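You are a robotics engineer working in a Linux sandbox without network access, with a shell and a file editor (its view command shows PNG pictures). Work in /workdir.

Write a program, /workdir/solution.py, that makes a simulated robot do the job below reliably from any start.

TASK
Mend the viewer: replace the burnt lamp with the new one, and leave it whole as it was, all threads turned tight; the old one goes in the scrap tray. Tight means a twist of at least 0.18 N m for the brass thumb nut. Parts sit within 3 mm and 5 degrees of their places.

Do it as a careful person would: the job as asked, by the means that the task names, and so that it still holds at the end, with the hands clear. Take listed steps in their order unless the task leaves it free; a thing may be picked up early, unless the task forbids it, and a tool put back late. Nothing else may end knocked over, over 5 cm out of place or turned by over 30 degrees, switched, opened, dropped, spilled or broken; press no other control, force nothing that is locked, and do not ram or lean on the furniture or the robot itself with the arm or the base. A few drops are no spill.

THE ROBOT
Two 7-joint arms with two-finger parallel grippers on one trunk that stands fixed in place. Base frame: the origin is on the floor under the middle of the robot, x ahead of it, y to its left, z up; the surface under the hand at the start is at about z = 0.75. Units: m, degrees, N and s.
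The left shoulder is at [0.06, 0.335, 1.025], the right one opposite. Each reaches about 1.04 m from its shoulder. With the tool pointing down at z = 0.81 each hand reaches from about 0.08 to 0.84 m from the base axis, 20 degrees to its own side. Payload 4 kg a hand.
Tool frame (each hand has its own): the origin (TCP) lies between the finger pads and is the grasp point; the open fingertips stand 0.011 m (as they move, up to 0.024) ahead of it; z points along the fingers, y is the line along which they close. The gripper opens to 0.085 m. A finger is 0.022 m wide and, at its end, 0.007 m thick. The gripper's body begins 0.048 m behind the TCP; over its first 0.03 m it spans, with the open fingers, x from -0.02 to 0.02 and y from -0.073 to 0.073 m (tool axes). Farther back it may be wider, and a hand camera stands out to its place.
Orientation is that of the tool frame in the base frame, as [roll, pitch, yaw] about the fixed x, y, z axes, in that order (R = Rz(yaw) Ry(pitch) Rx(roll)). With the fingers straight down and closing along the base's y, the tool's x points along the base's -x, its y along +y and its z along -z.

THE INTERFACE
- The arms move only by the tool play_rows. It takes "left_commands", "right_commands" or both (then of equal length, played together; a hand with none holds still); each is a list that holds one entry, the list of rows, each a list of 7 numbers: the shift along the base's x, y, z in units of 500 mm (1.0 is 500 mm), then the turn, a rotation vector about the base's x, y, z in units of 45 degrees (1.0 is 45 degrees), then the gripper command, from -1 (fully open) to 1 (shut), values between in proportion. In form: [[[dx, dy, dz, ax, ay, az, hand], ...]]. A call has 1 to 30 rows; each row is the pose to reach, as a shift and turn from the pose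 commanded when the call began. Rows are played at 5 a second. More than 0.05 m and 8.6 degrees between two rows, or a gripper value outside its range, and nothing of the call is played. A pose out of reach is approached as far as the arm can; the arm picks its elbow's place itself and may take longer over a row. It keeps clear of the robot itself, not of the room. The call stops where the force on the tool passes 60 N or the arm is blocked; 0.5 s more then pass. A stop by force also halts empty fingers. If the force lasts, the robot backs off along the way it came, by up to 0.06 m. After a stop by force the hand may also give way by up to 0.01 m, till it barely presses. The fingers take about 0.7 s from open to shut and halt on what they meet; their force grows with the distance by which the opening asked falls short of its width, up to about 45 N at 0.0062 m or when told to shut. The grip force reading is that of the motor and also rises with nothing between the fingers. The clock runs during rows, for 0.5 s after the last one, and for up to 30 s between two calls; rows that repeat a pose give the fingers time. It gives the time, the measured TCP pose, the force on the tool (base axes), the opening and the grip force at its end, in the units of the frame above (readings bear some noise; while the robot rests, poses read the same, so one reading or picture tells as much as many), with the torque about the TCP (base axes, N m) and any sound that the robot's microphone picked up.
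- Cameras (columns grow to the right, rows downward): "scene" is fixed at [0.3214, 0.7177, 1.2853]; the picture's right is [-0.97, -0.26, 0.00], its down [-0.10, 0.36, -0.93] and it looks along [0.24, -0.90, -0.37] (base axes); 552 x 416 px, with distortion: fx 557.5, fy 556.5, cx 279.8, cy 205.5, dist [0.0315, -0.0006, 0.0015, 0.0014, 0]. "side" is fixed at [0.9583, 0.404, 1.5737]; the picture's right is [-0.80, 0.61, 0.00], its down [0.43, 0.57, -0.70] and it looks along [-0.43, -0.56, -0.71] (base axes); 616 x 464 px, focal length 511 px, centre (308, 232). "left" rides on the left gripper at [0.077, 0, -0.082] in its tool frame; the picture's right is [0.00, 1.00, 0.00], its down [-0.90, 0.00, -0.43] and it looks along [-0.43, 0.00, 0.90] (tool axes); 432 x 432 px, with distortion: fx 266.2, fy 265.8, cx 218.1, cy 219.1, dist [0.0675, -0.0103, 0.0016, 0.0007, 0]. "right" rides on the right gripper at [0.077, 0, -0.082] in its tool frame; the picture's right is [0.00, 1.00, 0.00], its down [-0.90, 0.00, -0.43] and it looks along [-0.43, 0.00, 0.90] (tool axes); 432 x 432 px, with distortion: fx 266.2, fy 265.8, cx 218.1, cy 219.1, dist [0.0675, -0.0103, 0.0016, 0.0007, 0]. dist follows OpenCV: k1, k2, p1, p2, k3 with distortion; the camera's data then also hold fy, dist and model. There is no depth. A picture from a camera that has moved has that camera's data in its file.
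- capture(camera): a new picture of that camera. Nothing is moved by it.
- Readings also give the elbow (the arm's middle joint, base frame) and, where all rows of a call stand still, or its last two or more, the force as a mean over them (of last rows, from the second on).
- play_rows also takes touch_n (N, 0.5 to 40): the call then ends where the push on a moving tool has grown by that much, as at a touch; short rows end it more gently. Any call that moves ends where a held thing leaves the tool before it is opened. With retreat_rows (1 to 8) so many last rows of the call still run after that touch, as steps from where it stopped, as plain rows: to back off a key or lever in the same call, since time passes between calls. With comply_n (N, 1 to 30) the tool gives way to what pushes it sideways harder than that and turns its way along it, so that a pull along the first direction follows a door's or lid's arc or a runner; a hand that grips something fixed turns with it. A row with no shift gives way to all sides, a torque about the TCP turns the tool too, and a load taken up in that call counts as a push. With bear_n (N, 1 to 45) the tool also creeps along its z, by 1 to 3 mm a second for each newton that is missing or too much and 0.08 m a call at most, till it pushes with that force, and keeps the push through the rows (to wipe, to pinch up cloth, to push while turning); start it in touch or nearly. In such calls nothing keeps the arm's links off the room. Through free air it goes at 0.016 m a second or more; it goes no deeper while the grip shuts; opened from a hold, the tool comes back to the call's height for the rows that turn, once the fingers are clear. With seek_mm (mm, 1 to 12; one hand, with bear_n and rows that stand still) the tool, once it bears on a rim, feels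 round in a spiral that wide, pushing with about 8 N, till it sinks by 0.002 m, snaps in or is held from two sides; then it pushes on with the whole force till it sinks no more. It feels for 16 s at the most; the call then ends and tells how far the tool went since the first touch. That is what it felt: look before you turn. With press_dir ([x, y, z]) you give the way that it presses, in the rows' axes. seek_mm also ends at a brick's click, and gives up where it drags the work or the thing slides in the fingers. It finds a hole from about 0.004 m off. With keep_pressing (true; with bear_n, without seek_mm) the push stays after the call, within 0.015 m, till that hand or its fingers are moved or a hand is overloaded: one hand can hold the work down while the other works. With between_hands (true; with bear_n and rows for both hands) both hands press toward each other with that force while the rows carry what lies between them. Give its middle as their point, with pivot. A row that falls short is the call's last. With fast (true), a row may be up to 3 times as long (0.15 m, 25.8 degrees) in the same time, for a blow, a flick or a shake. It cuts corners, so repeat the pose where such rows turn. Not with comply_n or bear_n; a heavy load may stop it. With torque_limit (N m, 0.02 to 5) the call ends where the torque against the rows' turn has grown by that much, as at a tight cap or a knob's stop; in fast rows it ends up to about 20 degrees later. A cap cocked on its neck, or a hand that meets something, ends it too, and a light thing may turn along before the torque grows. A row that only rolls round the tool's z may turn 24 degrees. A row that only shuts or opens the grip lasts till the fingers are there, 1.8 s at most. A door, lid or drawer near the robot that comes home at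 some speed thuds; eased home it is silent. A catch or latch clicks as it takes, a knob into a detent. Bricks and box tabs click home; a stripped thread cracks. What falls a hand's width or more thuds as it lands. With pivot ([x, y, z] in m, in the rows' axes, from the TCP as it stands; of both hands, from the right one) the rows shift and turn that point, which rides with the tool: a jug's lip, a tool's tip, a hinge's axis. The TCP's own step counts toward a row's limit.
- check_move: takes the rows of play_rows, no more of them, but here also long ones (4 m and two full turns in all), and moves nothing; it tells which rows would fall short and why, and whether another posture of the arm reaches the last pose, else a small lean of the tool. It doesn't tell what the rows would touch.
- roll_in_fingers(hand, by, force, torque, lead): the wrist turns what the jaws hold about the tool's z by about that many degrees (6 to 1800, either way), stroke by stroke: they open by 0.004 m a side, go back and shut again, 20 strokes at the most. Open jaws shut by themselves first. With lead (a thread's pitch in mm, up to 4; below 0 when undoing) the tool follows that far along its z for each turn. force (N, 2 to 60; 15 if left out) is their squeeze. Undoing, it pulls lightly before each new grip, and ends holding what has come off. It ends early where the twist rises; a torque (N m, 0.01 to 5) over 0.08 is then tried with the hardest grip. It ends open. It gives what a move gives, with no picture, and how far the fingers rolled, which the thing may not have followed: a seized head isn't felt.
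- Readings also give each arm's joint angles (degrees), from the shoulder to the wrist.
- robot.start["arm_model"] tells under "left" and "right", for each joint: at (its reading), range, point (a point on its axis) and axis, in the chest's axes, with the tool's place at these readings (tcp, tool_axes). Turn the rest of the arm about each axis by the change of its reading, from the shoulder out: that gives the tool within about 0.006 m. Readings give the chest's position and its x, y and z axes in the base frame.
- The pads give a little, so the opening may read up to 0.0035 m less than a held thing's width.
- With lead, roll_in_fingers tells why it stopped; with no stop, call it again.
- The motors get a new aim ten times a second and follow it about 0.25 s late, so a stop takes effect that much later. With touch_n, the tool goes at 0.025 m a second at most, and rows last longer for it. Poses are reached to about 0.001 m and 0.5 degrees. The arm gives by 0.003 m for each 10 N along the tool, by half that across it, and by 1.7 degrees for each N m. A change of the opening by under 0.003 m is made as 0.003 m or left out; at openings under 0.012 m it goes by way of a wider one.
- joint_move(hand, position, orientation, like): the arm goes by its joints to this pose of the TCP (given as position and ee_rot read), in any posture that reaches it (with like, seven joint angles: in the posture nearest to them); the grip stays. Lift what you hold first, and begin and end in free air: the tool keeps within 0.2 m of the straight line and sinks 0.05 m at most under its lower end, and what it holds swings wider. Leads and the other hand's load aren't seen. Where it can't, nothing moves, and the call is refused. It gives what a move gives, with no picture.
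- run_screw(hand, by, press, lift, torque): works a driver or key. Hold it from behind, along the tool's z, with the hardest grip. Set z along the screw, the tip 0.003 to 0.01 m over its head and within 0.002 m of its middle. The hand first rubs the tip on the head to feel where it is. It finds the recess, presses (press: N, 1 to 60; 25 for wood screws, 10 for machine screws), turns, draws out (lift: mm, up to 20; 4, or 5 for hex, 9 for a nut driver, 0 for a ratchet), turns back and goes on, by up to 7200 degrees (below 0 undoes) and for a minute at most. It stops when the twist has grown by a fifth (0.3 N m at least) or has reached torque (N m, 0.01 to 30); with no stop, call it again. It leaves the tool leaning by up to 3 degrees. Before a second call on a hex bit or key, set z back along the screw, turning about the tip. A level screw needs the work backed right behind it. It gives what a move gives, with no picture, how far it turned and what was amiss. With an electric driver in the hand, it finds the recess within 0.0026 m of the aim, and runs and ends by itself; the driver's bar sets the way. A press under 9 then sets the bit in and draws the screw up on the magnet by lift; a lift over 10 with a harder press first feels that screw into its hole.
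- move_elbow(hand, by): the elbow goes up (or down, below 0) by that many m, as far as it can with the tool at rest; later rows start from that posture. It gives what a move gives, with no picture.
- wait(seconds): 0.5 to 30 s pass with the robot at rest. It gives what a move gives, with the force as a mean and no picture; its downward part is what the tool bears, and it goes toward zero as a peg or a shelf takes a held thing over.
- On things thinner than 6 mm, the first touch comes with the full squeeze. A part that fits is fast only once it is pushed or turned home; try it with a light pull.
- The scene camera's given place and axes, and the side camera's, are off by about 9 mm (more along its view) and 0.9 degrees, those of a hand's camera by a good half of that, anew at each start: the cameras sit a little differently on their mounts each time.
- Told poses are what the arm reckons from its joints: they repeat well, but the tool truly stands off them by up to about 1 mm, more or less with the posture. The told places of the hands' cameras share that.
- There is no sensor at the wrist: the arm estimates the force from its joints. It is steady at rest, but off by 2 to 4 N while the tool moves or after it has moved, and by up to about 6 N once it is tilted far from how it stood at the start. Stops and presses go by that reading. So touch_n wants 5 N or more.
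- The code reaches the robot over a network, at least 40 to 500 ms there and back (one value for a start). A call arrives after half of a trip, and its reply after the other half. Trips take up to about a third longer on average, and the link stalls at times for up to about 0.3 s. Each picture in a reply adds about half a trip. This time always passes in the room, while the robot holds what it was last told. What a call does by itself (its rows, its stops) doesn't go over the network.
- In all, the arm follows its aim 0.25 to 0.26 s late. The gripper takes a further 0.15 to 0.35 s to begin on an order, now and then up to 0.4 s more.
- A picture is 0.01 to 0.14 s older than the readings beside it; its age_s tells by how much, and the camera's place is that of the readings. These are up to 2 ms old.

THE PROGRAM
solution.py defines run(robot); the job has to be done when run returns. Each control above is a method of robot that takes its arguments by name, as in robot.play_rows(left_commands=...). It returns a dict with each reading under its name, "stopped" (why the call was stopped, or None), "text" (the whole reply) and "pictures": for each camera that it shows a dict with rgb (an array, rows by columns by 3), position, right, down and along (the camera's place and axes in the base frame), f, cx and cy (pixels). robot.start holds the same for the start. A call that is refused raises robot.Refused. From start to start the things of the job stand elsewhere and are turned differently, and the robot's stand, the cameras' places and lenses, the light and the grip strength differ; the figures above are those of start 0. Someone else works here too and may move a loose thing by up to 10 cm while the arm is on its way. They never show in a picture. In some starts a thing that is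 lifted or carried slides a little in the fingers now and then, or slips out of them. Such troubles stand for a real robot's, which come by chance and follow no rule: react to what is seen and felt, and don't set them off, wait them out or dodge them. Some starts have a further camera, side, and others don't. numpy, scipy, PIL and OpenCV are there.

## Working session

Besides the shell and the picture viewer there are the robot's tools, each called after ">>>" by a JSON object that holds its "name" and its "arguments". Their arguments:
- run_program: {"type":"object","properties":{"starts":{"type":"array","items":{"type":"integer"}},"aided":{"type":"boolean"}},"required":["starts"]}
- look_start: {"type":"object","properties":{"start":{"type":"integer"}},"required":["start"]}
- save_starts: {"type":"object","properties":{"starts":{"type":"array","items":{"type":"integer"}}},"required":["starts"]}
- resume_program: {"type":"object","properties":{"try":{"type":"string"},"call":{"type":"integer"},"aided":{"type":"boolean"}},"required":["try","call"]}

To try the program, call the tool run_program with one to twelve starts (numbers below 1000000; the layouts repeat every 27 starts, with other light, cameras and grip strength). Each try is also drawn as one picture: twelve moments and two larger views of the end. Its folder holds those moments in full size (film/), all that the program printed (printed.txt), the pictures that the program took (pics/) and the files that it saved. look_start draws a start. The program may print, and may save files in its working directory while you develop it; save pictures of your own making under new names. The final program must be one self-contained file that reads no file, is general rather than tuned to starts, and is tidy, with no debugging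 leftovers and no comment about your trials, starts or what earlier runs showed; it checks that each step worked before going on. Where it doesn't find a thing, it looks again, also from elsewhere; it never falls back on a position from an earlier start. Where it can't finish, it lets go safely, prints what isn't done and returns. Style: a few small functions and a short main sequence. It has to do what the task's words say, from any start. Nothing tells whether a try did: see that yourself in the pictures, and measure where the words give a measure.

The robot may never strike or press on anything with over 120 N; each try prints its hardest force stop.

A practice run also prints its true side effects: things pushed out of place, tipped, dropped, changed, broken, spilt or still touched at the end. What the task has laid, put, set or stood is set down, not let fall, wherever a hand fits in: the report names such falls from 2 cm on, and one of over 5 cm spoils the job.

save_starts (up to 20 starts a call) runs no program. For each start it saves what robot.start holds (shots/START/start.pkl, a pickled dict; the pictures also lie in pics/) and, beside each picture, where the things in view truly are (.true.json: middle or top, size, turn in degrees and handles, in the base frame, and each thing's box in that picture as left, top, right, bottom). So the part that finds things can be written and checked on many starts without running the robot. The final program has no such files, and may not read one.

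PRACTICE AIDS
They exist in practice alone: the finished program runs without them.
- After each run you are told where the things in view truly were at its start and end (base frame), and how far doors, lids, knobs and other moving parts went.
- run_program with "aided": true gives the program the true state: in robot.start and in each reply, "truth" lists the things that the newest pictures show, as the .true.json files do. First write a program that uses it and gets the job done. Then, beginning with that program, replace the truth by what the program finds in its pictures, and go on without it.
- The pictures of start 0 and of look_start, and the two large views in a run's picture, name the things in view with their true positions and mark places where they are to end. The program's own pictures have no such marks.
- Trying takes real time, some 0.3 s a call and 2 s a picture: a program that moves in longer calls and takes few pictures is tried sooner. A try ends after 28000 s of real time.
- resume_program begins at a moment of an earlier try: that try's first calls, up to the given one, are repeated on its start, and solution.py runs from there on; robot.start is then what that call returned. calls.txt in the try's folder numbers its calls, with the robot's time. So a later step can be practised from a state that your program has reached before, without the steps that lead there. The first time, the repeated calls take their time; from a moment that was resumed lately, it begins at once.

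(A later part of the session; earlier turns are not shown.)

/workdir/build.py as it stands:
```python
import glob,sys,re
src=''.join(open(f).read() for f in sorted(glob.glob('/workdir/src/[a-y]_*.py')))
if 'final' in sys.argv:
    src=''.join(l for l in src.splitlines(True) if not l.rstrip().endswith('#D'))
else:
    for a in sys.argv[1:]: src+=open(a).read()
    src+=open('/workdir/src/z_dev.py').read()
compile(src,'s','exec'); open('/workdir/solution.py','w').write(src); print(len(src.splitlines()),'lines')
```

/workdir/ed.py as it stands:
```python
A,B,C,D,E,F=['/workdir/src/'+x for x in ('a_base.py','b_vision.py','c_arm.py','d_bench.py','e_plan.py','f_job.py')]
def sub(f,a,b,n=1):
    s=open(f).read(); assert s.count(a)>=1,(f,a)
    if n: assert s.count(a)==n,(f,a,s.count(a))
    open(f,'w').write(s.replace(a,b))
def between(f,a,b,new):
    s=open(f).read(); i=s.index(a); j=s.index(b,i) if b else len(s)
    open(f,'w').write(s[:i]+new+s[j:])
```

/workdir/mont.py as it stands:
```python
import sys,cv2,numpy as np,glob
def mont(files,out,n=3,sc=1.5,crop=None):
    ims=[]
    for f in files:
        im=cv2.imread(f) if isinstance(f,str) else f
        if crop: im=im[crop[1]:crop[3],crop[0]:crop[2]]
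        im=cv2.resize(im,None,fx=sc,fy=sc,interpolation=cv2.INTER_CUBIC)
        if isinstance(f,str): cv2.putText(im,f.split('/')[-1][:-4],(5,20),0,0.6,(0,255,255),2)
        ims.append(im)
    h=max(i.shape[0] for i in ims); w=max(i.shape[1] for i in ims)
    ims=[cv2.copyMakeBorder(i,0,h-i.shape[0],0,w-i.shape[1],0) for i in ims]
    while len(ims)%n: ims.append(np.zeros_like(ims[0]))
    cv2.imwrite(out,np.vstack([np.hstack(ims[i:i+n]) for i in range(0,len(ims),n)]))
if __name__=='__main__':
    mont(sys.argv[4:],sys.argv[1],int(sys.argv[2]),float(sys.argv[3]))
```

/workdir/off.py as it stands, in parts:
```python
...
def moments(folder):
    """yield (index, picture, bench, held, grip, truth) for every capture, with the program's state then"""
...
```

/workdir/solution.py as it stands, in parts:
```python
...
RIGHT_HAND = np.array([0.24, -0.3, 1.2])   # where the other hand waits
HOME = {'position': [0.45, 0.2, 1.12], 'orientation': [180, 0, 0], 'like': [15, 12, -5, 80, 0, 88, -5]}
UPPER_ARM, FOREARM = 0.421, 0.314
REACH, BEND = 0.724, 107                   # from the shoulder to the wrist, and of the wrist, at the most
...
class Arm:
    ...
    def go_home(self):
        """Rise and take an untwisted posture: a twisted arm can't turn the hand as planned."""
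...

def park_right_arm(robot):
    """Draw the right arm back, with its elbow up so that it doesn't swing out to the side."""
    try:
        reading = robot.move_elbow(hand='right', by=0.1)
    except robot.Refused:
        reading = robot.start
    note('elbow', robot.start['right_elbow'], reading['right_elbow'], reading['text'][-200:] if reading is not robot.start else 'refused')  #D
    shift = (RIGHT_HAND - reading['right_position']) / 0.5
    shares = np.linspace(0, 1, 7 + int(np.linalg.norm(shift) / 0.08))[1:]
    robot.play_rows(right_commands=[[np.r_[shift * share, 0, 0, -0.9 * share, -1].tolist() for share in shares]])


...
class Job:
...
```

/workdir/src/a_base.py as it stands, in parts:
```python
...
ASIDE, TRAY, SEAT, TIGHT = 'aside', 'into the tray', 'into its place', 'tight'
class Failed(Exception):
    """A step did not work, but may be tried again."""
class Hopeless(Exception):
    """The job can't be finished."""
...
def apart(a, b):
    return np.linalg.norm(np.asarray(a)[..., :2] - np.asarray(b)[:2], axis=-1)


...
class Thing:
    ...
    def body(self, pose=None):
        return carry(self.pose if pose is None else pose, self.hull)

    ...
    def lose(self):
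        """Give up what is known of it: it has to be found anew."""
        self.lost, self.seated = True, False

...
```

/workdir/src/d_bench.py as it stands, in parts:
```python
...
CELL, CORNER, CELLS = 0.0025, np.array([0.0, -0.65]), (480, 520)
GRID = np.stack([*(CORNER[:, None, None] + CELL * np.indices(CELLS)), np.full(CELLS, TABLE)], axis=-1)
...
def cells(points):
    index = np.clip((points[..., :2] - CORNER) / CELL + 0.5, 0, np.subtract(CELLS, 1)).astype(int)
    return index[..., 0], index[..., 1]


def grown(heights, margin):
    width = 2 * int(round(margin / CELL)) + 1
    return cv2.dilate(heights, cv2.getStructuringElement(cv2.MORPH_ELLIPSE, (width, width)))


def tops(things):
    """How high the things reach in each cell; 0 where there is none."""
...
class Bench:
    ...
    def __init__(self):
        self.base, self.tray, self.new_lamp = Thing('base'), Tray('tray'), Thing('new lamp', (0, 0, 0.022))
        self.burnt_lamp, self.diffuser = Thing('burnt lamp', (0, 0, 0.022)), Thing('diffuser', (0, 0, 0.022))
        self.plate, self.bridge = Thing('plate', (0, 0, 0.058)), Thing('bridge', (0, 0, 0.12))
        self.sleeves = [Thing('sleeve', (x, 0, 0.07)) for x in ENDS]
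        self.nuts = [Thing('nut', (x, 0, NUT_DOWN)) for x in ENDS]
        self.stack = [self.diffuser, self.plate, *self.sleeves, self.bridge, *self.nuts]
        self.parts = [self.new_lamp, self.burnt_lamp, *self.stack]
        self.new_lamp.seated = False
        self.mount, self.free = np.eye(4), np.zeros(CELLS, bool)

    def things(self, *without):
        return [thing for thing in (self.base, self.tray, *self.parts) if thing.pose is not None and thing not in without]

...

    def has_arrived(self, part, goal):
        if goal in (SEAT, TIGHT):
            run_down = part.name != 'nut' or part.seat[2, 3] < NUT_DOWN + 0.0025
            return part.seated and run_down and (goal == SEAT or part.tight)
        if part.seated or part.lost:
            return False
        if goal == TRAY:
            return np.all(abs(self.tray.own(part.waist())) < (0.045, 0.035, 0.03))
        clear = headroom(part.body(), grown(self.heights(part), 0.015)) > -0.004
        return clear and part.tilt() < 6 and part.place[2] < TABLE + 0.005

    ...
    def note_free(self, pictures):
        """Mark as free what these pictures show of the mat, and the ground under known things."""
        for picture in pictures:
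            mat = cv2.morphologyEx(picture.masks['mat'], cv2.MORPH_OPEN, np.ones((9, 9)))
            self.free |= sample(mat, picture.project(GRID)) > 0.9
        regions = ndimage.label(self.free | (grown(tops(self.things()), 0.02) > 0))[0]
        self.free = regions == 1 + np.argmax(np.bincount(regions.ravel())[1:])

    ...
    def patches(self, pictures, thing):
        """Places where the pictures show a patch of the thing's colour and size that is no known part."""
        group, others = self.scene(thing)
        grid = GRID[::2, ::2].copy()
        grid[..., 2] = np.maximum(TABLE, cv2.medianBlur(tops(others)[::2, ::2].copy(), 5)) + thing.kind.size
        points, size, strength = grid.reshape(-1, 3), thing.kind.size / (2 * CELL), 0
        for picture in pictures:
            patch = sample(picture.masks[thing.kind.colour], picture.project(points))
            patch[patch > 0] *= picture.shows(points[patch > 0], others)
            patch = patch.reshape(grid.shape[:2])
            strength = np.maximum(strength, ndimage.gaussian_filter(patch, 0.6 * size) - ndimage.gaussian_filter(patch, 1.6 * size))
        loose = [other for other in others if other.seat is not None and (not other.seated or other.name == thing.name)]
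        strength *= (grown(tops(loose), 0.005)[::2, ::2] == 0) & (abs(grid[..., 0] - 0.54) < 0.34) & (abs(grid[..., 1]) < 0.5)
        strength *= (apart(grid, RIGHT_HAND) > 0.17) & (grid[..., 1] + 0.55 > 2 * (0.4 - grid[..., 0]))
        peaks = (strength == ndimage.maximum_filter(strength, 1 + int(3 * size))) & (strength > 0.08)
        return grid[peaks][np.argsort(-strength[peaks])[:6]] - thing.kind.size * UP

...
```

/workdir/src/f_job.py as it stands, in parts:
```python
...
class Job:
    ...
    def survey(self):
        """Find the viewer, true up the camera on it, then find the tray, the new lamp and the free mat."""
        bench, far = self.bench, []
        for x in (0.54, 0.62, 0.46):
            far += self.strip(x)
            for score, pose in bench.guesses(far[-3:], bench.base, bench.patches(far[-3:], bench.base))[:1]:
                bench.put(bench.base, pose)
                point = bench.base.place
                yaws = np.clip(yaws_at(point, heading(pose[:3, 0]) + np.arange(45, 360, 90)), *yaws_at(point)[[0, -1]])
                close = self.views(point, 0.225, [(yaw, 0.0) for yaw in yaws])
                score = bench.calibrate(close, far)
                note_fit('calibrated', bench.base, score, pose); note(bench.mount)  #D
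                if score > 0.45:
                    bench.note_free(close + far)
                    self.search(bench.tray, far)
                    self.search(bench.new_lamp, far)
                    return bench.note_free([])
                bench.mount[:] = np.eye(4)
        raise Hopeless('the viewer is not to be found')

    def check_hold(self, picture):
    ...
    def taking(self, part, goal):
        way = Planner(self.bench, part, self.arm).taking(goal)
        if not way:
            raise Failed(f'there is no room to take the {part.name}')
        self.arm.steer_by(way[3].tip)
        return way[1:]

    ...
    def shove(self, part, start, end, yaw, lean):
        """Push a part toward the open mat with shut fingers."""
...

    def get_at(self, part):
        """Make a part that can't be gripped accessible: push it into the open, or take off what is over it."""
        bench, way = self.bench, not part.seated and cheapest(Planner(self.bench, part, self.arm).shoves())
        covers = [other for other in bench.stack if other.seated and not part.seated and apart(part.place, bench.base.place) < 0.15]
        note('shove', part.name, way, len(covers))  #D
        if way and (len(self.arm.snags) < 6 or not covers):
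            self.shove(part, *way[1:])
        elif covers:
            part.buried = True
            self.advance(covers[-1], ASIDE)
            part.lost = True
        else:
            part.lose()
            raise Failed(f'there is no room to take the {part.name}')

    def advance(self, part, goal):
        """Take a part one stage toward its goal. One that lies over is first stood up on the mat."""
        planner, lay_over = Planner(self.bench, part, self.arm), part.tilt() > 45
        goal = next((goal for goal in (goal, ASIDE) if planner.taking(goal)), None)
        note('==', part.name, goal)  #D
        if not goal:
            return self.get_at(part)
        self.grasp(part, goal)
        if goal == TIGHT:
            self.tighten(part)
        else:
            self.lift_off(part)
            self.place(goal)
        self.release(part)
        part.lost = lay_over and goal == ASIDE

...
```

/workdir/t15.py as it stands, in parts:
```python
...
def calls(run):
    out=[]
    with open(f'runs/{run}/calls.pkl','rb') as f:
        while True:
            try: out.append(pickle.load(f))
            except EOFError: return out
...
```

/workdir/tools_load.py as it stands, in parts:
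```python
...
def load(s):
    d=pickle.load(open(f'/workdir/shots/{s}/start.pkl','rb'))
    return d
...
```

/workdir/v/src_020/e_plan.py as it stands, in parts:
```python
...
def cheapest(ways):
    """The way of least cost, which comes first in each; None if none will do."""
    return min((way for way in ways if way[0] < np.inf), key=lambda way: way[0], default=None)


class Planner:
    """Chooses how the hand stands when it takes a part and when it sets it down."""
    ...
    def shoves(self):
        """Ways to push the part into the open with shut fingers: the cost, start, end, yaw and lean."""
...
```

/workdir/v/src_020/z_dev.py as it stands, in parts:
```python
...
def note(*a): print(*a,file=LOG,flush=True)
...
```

```bash
cd /workdir && cat > t31.py <<'E'
import sys,re,pickle,collections,os
C=collections.defaultdict(collections.Counter)
for run in sys.argv[1:]:
    if not os.path.exists(run+'/calls.pkl'): continue
    with open(run+'/calls.pkl','rb') as f:
        while True:
            try: n,kw,r=pickle.load(f)
            except EOFError: break
            if n in('start','capture'): continue
            for l in r.get('text','').split('\n'):
                if l.startswith(('t:','left_','right_','chest','left joints','right joints','stops so far')) or not l: continue
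                C[re.sub(r'-?[\d.]+','#',l)[:170]][run[5:].replace('_start','/')]+=1
for l,c in sorted(C.items(),key=lambda p:-len(p[1])): print(len(c),sum(c.values()),l,list(c)[:4] if len(c)<8 else '')
E
python3 t31.py runs/018* runs/019* runs/02*
```

```text
40 40 right hand out of reach, approached as far as the arm can: row # 
33 202 stopped in row # (left hand): the torque grew by the amount asked; the commanded pose is now the measured one 
15 81 fingers rolled: # 
15 81 strokes: # 
15 65 stopped: the twist at the wrist rose to the torque asked for 
10 15 stopped in row # (left hand): the held thing left the tool; the commanded pose is now the measured one 
8 19 stopped in row # (left hand): the force on the tool changed by as much as was asked; the commanded pose now lies on the row's line, as far along as the tool got 
3 4 left hand out of reach, approached as far as the arm can: row # (row #: joint # at its end (# is at the shoulder); short by # m and # degrees) ['019/110', '019/114', '021/125']
2 721 the right upper arm leant on something, up to # N ['018/77', '021/134']
1 1 heard: thud, thud, thud ['021/128']
1 553 hardest press of base, trunk or arm so far: # N ['021/134']
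1 1 stopped in row # (right hand): the arm was blocked (upper arm on something outside); the commanded pose is now the measured one ['021/134']
```

```bash
cd /workdir && cat > e1.py <<'E'
from ed import *
between(C,'def park_right_arm(robot):',None,'''def park_right_arm(robot):
    """Draw the right arm back. Its elbow goes up first, so that it doesn't swing out to the side."""
    with suppress(robot.Refused):
        robot.move_elbow(hand='right', by=0.1)
    robot.joint_move(hand='right', **PARKED)
''')
sub(A,'''UPPER_ARM, FOREARM''','''PARKED = {'position': RIGHT_HAND.tolist(), 'orientation': [180, 0, 140], 'like': [10, -17, 0, 92, 0, 105, 130]}
UPPER_ARM, FOREARM''')
E
python3 e1.py && python3 build.py final && cp solution.py v/final_021.py && cat >> solution.py <<'E'

class Spy:
    def __init__(s,r): s.r,s.start,s.Refused=r,r.start,r.Refused
    def __getattr__(s,n):
        def call(**kw):
            try: rep=getattr(s.r,n)(**kw)
            except s.Refused as e: print(n,'REFUSED',e); raise
            x=[l[:90] for l in rep['text'].split('\n') if not l.startswith(('t:','left_','right_','chest','left joints','right joints'))]
            if kw.get('hand')=='right' or x: print(n,np.round(rep['right_elbow'],2),np.round(rep['right_joint angles']).astype(int),*x)
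            return rep
        return call
def run(robot):
    r=Spy(robot); job=Job(r); park_right_arm(r); job.arm.go_home()
E
```

```text
1463 lines
```

>>> {"name": "run_program", "arguments": {"starts": [77,134,53,31,81,65,119,69], "aided": true}}

```text
start 77: the program ran to its end; ended at 18 s after 4 calls; force stops 0; side effects: none; picture: runs/022_start77/film.png
truly, at the start (base frame, m): viewer base middle [0.539, -0.014, 0.821], turned -88.0 degrees; lamp middle [0.51, 0.12, 0.763], turned 90.0 degrees; white diffuser middle [0.539, -0.014, 0.79], turned -88.0 degrees; stage plate middle [0.539, -0.014, 0.814], turned -88.0 degrees; camera bridge middle [0.539, -0.014, 0.901], turned -88.0 degrees; black spacer sleeve middle [0.537, 0.056, 0.845], turned -88.0 degrees; black spacer sleeve middle [0.54, -0.084, 0.845], turned -88.0 degrees; brass thumb nut middle [0.537, 0.056, 0.889], turned -88.0 degrees; brass thumb nut middle [0.54, -0.084, 0.889], turned -88.0 degrees; scrap tray top [0.57, -0.265, 0.753], turned 90.0 degrees; scrap tray middle [0.57, -0.265, 0.77], turned -90.0 degrees
truly, at the end (base frame, m): viewer base middle [0.539, -0.014, 0.821], turned -88.0 degrees; lamp middle [0.51, 0.12, 0.763], turned 90.0 degrees; white diffuser middle [0.539, -0.014, 0.79], turned -88.0 degrees; stage plate middle [0.539, -0.014, 0.814], turned -88.0 degrees; camera bridge middle [0.539, -0.014, 0.901], turned -88.0 degrees; black spacer sleeve middle [0.537, 0.056, 0.845], turned -88.0 degrees; black spacer sleeve middle [0.54, -0.084, 0.845], turned -88.0 degrees; brass thumb nut middle [0.537, 0.056, 0.889], turned -88.0 degrees; brass thumb nut middle [0.54, -0.084, 0.889], turned -88.0 degrees; scrap tray top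 [0.57, -0.265, 0.753], turned 90.0 degrees; green catch cup middle [0.565, 0.435, 0.771], turned -90.0 degrees
move_elbow [ 0.08 -0.38  1.44] [104  -8  84  83   8  97 161] right hand out of reach, approached as far as the arm can: row 1
joint_move [-0.06 -0.36  1.43] [ 12 -17   2  92   0 105 130]

start 134: the program ran to its end; ended at 18 s after 4 calls; force stops 0; side effects: none; picture: runs/022_start134/film.png
truly, at the start (base frame, m): viewer base middle [0.598, -0.059, 0.821], turned -90.0 degrees; lamp middle [0.417, 0.044, 0.763], turned 65.0 degrees; white diffuser middle [0.598, -0.059, 0.79], turned -90.0 degrees; stage plate middle [0.598, -0.059, 0.814], turned -90.0 degrees; camera bridge middle [0.598, -0.059, 0.901], turned -90.0 degrees; black spacer sleeve middle [0.599, 0.011, 0.845], turned -90.0 degrees; black spacer sleeve middle [0.598, -0.129, 0.845], turned -90.0 degrees; brass thumb nut middle [0.599, 0.011, 0.889], turned -90.0 degrees; brass thumb nut middle [0.598, -0.129, 0.889], turned -90.0 degrees; scrap tray top [0.52, -0.265, 0.753], turned 90.0 degrees
truly, at the end (base frame, m): viewer base middle [0.598, -0.059, 0.821], turned -90.0 degrees; lamp middle [0.417, 0.044, 0.763], turned 65.0 degrees; white diffuser middle [0.598, -0.059, 0.79], turned -90.0 degrees; stage plate middle [0.598, -0.059, 0.814], turned -90.0 degrees; camera bridge middle [0.598, -0.059, 0.901], turned -90.0 degrees; black spacer sleeve middle [0.599, 0.011, 0.845], turned -90.0 degrees; black spacer sleeve middle [0.598, -0.129, 0.845], turned -90.0 degrees; brass thumb nut middle [0.599, 0.011, 0.889], turned -90.0 degrees; brass thumb nut middle [0.598, -0.129, 0.889], turned -90.0 degrees; scrap tray top [0.52, -0.265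, 0.753], turned 90.0 degrees; green catch cup middle [0.515, 0.435, 0.771], turned -90.0 degrees
move_elbow [ 0.1  -0.4   1.44] [115 -11  88  77  12 103 155] right hand out of reach, approached as far as the arm can: row 1
joint_move [-0.06 -0.36  1.43] [ 12 -17   2  92   1 105 130]

start 53: the program ran to its end; ended at 16 s after 4 calls; force stops 0; side effects: none; picture: runs/022_start53/film.png
truly, at the start (base frame, m): viewer base middle [0.598, -0.059, 0.821], turned -90.0 degrees; lamp middle [0.417, 0.044, 0.763], turned 65.0 degrees; white diffuser middle [0.598, -0.059, 0.79], turned -90.0 degrees; stage plate middle [0.598, -0.059, 0.814], turned -90.0 degrees; camera bridge middle [0.598, -0.059, 0.901], turned -90.0 degrees; black spacer sleeve middle [0.599, 0.011, 0.845], turned -90.0 degrees; black spacer sleeve middle [0.598, -0.129, 0.845], turned -90.0 degrees; brass thumb nut middle [0.599, 0.011, 0.889], turned -90.0 degrees; brass thumb nut middle [0.598, -0.129, 0.889], turned -90.0 degrees; scrap tray top [0.52, -0.265, 0.753], turned 90.0 degrees; scrap tray middle [0.52, -0.265, 0.77], turned -90.0 degrees
truly, at the end (base frame, m): viewer base middle [0.598, -0.059, 0.821], turned -90.0 degrees; lamp middle [0.417, 0.044, 0.763], turned 65.0 degrees; white diffuser middle [0.598, -0.059, 0.79], turned -90.0 degrees; stage plate middle [0.598, -0.059, 0.814], turned -90.0 degrees; camera bridge middle [0.598, -0.059, 0.901], turned -90.0 degrees; black spacer sleeve middle [0.599, 0.011, 0.845], turned -90.0 degrees; black spacer sleeve middle [0.598, -0.129, 0.845], turned -90.0 degrees; brass thumb nut middle [0.599, 0.011, 0.889], turned -90.0 degrees; brass thumb nut middle [0.598, -0.129, 0.889], turned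 -90.0 degrees; scrap tray top [0.52, -0.265, 0.753], turned 90.0 degrees; green catch cup middle [0.515, 0.435, 0.771], turned -90.0 degrees
move_elbow [ 0.08 -0.4   1.44] [ 96 -10  74  86  10  96 159] right hand out of reach, approached as far as the arm can: row 1
joint_move [-0.06 -0.36  1.43] [ 12 -17   2  92   0 105 130]

start 31: the program ran to its end; ended at 16 s after 4 calls; force stops 0; side effects: none; picture: runs/022_start31/film.png
truly, at the start (base frame, m): viewer base middle [0.664, -0.02, 0.821], turned -171.0 degrees; lamp middle [0.76, 0.163, 0.763], turned 111.0 degrees; white diffuser middle [0.664, -0.02, 0.79], turned -171.0 degrees; stage plate middle [0.664, -0.02, 0.814], turned -171.0 degrees; camera bridge middle [0.664, -0.02, 0.901], turned -171.0 degrees; black spacer sleeve middle [0.733, -0.01, 0.845], turned -171.0 degrees; black spacer sleeve middle [0.594, -0.031, 0.845], turned -171.0 degrees; brass thumb nut middle [0.733, -0.01, 0.889], turned -171.0 degrees; brass thumb nut middle [0.594, -0.031, 0.889], turned -171.0 degrees; scrap tray top [0.57, -0.265, 0.753], turned 90.0 degrees; scrap tray middle [0.57, -0.265, 0.77], turned -90.0 degrees
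truly, at the end (base frame, m): viewer base middle [0.664, -0.02, 0.821], turned -171.0 degrees; lamp middle [0.76, 0.163, 0.763], turned 111.0 degrees; white diffuser middle [0.664, -0.02, 0.79], turned -171.0 degrees; stage plate middle [0.664, -0.02, 0.814], turned -171.0 degrees; camera bridge middle [0.664, -0.02, 0.901], turned -171.0 degrees; black spacer sleeve middle [0.733, -0.01, 0.845], turned -171.0 degrees; black spacer sleeve middle [0.594, -0.031, 0.845], turned -171.0 degrees; brass thumb nut middle [0.733, -0.01, 0.889], turned -171.0 degrees; brass thumb nut middle [0.594, -0.031, 0.889], turned -171.0 degrees; scrap tray top [0.57, -0.265, 0.753], turned 90.0 degrees; green catch cup middle [0.565, 0.435, 0.771], turned -90.0 degrees
move_elbow [ 0.1  -0.39  1.44] [-45  11 -70  88  10  88 155] right hand out of reach, approached as far as the arm can: row 1
joint_move [-0.06 -0.36  1.43] [ 12 -17   1  92   1 105 130]

start 81: the program ran to its end; ended at 18 s after 4 calls; force stops 0; side effects: none; picture: runs/022_start81/film.png
truly, at the start (base frame, m): viewer base middle [0.482, -0.01, 0.821], turned -60.0 degrees; lamp middle [0.593, -0.215, 0.763], turned 90.0 degrees; white diffuser middle [0.482, -0.01, 0.79], turned -60.0 degrees; stage plate middle [0.482, -0.01, 0.814], turned -60.0 degrees; camera bridge middle [0.482, -0.01, 0.901], turned -60.0 degrees; black spacer sleeve middle [0.447, 0.051, 0.845], turned -60.0 degrees; black spacer sleeve middle [0.517, -0.07, 0.845], turned -60.0 degrees; brass thumb nut middle [0.447, 0.051, 0.889], turned -60.0 degrees; brass thumb nut middle [0.518, -0.07, 0.889], turned -60.0 degrees; scrap tray top [0.73, -0.007, 0.753], turned -44.0 degrees
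truly, at the end (base frame, m): viewer base middle [0.482, -0.01, 0.821], turned -60.0 degrees; lamp middle [0.593, -0.215, 0.763], turned 90.0 degrees; white diffuser middle [0.482, -0.01, 0.79], turned -60.0 degrees; stage plate middle [0.482, -0.01, 0.814], turned -60.0 degrees; camera bridge middle [0.482, -0.01, 0.901], turned -60.0 degrees; black spacer sleeve middle [0.447, 0.051, 0.845], turned -60.0 degrees; black spacer sleeve middle [0.517, -0.07, 0.845], turned -60.0 degrees; brass thumb nut middle [0.447, 0.051, 0.889], turned -60.0 degrees; brass thumb nut middle [0.518, -0.07, 0.889], turned -60.0 degrees; scrap tray top [0.73, -0.007, 0.753], turned -44.0 degrees; green catch cup middle [0.565, 0.435, 0.771], turned -90.0 degrees
move_elbow [ 0.12 -0.36  1.44] [141 -10 115  77   9  98 155] right hand out of reach, approached as far as the arm can: row 1
joint_move [-0.06 -0.36  1.43] [ 12 -17   2  92   0 105 130]

start 65: the program ran to its end; ended at 28 s after 4 calls; force stops 0; side effects: none; picture: runs/022_start65/film.png
truly, at the start (base frame, m): viewer base middle [0.523, -0.049, 0.821], turned -80.0 degrees; lamp middle [0.589, 0.124, 0.763], turned 96.0 degrees; white diffuser middle [0.523, -0.049, 0.79], turned -80.0 degrees; stage plate middle [0.523, -0.049, 0.814], turned -80.0 degrees; camera bridge middle [0.523, -0.049, 0.901], turned -80.0 degrees; black spacer sleeve middle [0.512, 0.02, 0.845], turned -80.0 degrees; black spacer sleeve middle [0.535, -0.118, 0.845], turned -80.0 degrees; brass thumb nut middle [0.512, 0.02, 0.889], turned -80.0 degrees; brass thumb nut middle [0.535, -0.118, 0.889], turned -80.0 degrees; scrap tray top [0.693, -0.109, 0.753], turned -98.0 degrees
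truly, at the end (base frame, m): viewer base middle [0.523, -0.049, 0.821], turned -80.0 degrees; lamp middle [0.589, 0.124, 0.763], turned 96.0 degrees; white diffuser middle [0.523, -0.049, 0.79], turned -80.0 degrees; stage plate middle [0.523, -0.049, 0.814], turned -80.0 degrees; camera bridge middle [0.523, -0.049, 0.901], turned -80.0 degrees; black spacer sleeve middle [0.512, 0.02, 0.845], turned -80.0 degrees; black spacer sleeve middle [0.535, -0.118, 0.845], turned -80.0 degrees; brass thumb nut middle [0.512, 0.02, 0.889], turned -80.0 degrees; brass thumb nut middle [0.535, -0.118, 0.889], turned -80.0 degrees; scrap tray top [0.693, -0.109, 0.753], turned -98.0 degrees
move_elbow [ 0.14 -0.25  1.43] [  50   15   63   82  -13   91 -168] right hand out of reach, approached as far as the arm can: row 1
joint_move [-0.06 -0.36  1.43] [ 12 -17   2  92   0 105 130]

start 119: the program ran to its end; ended at 28 s after 4 calls; force stops 0; side effects: none; picture: runs/022_start119/film.png
truly, at the start (base frame, m): viewer base middle [0.523, -0.049, 0.821], turned -80.0 degrees; lamp middle [0.589, 0.124, 0.763], turned 96.0 degrees; white diffuser middle [0.523, -0.049, 0.79], turned -80.0 degrees; stage plate middle [0.523, -0.049, 0.814], turned -80.0 degrees; camera bridge middle [0.523, -0.049, 0.901], turned -80.0 degrees; black spacer sleeve middle [0.512, 0.02, 0.845], turned -80.0 degrees; black spacer sleeve middle [0.535, -0.118, 0.845], turned -80.0 degrees; brass thumb nut middle [0.512, 0.02, 0.889], turned -80.0 degrees; brass thumb nut middle [0.535, -0.118, 0.889], turned -80.0 degrees; scrap tray top [0.693, -0.109, 0.753], turned -98.0 degrees
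truly, at the end (base frame, m): viewer base middle [0.523, -0.049, 0.821], turned -80.0 degrees; lamp middle [0.589, 0.124, 0.763], turned 96.0 degrees; white diffuser middle [0.523, -0.049, 0.79], turned -80.0 degrees; stage plate middle [0.523, -0.049, 0.814], turned -80.0 degrees; camera bridge middle [0.523, -0.049, 0.901], turned -80.0 degrees; black spacer sleeve middle [0.512, 0.02, 0.845], turned -80.0 degrees; black spacer sleeve middle [0.535, -0.118, 0.845], turned -80.0 degrees; brass thumb nut middle [0.512, 0.02, 0.889], turned -80.0 degrees; brass thumb nut middle [0.535, -0.118, 0.889], turned -80.0 degrees; scrap tray top [0.693, -0.109, 0.753], turned -98.0 degrees
move_elbow [ 0.06 -0.25  1.44] [ -97  -10  -92   89  -10   90 -175] right hand out of reach, approached as far as the arm can: row 1
joint_move [-0.06 -0.36  1.43] [ 10 -17   0  92   0 105 130]

start 69: the program ran to its end; ended at 14 s after 4 calls; force stops 0; side effects: none; picture: runs/022_start69/film.png
truly, at the start (base frame, m): viewer base middle [0.637, 0.2, 0.821], turned -58.0 degrees; lamp middle [0.682, -0.11, 0.763], turned 148.0 degrees; white diffuser middle [0.637, 0.2, 0.79], turned -58.0 degrees; stage plate middle [0.637, 0.2, 0.814], turned -58.0 degrees; camera bridge middle [0.637, 0.2, 0.901], turned -58.0 degrees; black spacer sleeve middle [0.6, 0.259, 0.845], turned -58.0 degrees; black spacer sleeve middle [0.674, 0.14, 0.845], turned -58.0 degrees; brass thumb nut middle [0.6, 0.259, 0.889], turned -58.0 degrees; brass thumb nut middle [0.674, 0.14, 0.889], turned -58.0 degrees; scrap tray top [0.562, -0.006, 0.753], turned -82.0 degrees; scrap tray middle [0.562, -0.006, 0.77], turned 98.0 degrees
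truly, at the end (base frame, m): viewer base middle [0.637, 0.2, 0.821], turned -58.0 degrees; lamp middle [0.682, -0.11, 0.763], turned 148.0 degrees; white diffuser middle [0.637, 0.2, 0.79], turned -58.0 degrees; stage plate middle [0.637, 0.2, 0.814], turned -58.0 degrees; camera bridge middle [0.637, 0.2, 0.901], turned -58.0 degrees; black spacer sleeve middle [0.6, 0.259, 0.845], turned -58.0 degrees; black spacer sleeve middle [0.674, 0.14, 0.845], turned -58.0 degrees; brass thumb nut middle [0.6, 0.259, 0.889], turned -58.0 degrees; brass thumb nut middle [0.674, 0.14, 0.889], turned -58.0 degrees; scrap tray top [0.562, -0.006, 0.753], turned -82.0 degrees; scrap tray middle [0.562, -0.006, 0.77], turned 98.0 degrees
move_elbow [ 0.15 -0.25  1.43] [ 43  16   0  79   0  84 137] right hand out of reach, approached as far as the arm can: row 1
joint_move [-0.06 -0.36  1.43] [ 11 -17   2  92   0 105 130]
```

```bash
cd /workdir && cat > t32.py <<'E'
from off import *
import sys
ims=[]
for run in sys.argv[1:]:
    for k,st,make in moments(run):
        if k==20:
            p,b,h,g=make(); im=np.zeros(CELLS+(3,),np.uint8); im[b.free]=(60,140,60)
            bounds=(abs(GRID[..., 0] - 0.54) < 0.34) & (abs(GRID[..., 1]) < 0.5) & (apart(GRID, RIGHT_HAND) > 0.17) & (GRID[..., 1] + 0.55 > 2 * (0.4 - GRID[..., 0]))
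            im[bounds,2]+=100; im[tops(b.things())>0]=255; ims.append(im[::-1,::-1][60:].copy()); break
mont(ims,'v/a.png',3,0.7)
E
python3 t32.py runs/021_start12[458] runs/021_start13[234]
```

```text
(no output)
```

View /workdir/v/a.png

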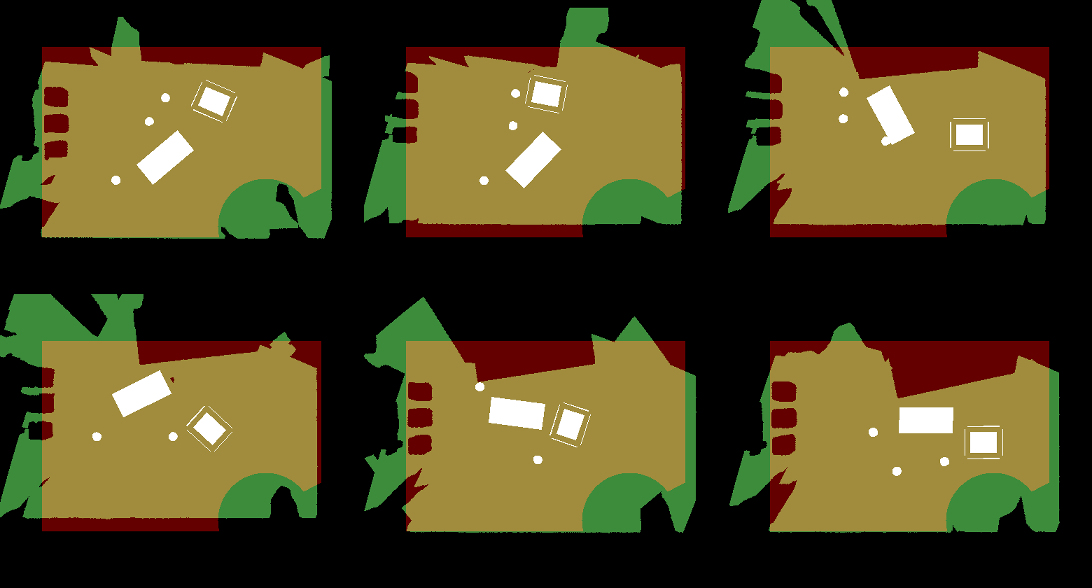

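```bash
cd /workdir && cat > e1.py <<'E'
from ed import *
between(C,'def park_right_arm(robot):',None,'''def park_right_arm(robot, left):
    """Draw the right arm back. Its elbow goes up first, so that it doesn't swing out to the side."""
    for _ in range(3):
        with suppress(robot.Refused):
            robot.move_elbow(hand='right', by=0.1)
        with suppress(robot.Refused):
            if not robot.joint_move(hand='right', **PARKED)['stopped']:
                return
        left.go_home()
    raise Hopeless('the right arm cannot be drawn back')
''')
sub(F,'park_right_arm(robot)','park_right_arm(robot, job.arm)')
sub(D,'''        self.mount, self.free = np.eye(4), np.zeros(CELLS, bool)
''','''        self.mount, self.free = np.eye(4), np.zeros(CELLS, bool)
        x, y = GRID[..., 0], GRID[..., 1]
        self.in_reach = (abs(x - 0.54) < 0.34) & (abs(y) < 0.5) & (2 * x + y > 0.25) & (apart(GRID, RIGHT_HAND) > 0.17)
''')
between(D,"        strength *= (grown(tops(loose)","        peaks =",'''        strength *= (self.in_reach & (grown(tops(loose), 0.005) == 0))[::2, ::2]
''')
sub(F,'''                    return bench.note_free([])
''','''                    bench.note_free([])
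                    bench.in_reach &= grown(np.uint8(bench.free), 0.005) > 0
                    return
''')
between(F,'    def get_at(self, part):','    def advance(','''    def get_at(self, part):
        """Make a part that can't be gripped accessible: clear away what lies on it or beside it, or push it out."""
        bench, arm = self.bench, self.arm
        way = not part.seated and cheapest(Planner(bench, part, arm).shoves())
        loose = [other for other in bench.neighbours(part) if Planner(bench, other, arm).taking(ASIDE)]
        covers = [other for other in reversed(bench.stack)
                  if other.seated and not part.seated and apart(part.place, bench.base.place) < 0.15]
        note('shove', part.name, way, len(loose), len(covers))  #D
        if way and not loose and (len(arm.snags) < 6 or not covers):
            self.shove(part, *way[1:])
        elif loose or covers:
            part.buried = not loose
            self.advance((loose or covers)[0], ASIDE)
            part.lost = not part.seated
        else:
            part.lose()
            raise Failed(f'there is no room to take the {part.name}')

''')
sub(D,'''    def has_arrived(self, part, goal):''','''    def neighbours(self, part):
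        """The loose parts that lie on it or close beside it."""
        near = grown(tops([part]), 0.02) > 0
        return [other for other in self.parts if other is not part and not other.seated and near[cells(other.body())].any()]

    def has_arrived(self, part, goal):''')
E
python3 e1.py && python3 build.py && grep -n 'buried' src/*.py
```

```text
1535 lines
src/a_base.py:220:        self.tight = self.lost = self.tumbled = self.buried = False
src/d_bench.py:90:        steps = [(part, ASIDE) for part in self.parts if part.buried]
src/f_job.py:288:        part.seated = part.tight = part.buried = False
src/f_job.py:409:            part.buried = not loose
```

```bash
cd /workdir && python3 - <<'E'
from ed import *
sub(F,'part.buried = not loose','part.buried = True')
E
sed -i 's/^CHANCE=.*/CHANCE=0.25/' drop.py; python3 build.py drop.py && grep -n 'call' runs/021_start124/log.txt | sed -n '35,40p'; grep -n 'INJECT' runs/021_start124/log.txt
```

```text
1558 lines
246:  pic 34 call 185
254:  pic 35 call 191
257:  pic 36 call 193
259:  pic 37 call 195
261:  pic 38 call 197
271:  pic 39 call 199
248:INJECT plate [0.5293, 0.0961, 0.9359] 0.0
```

```bash
cd /workdir && sed -i 's/^CHANCE=.*/CHANCE=0.2/' drop.py; python3 build.py drop.py
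```

```text
1558 lines
```

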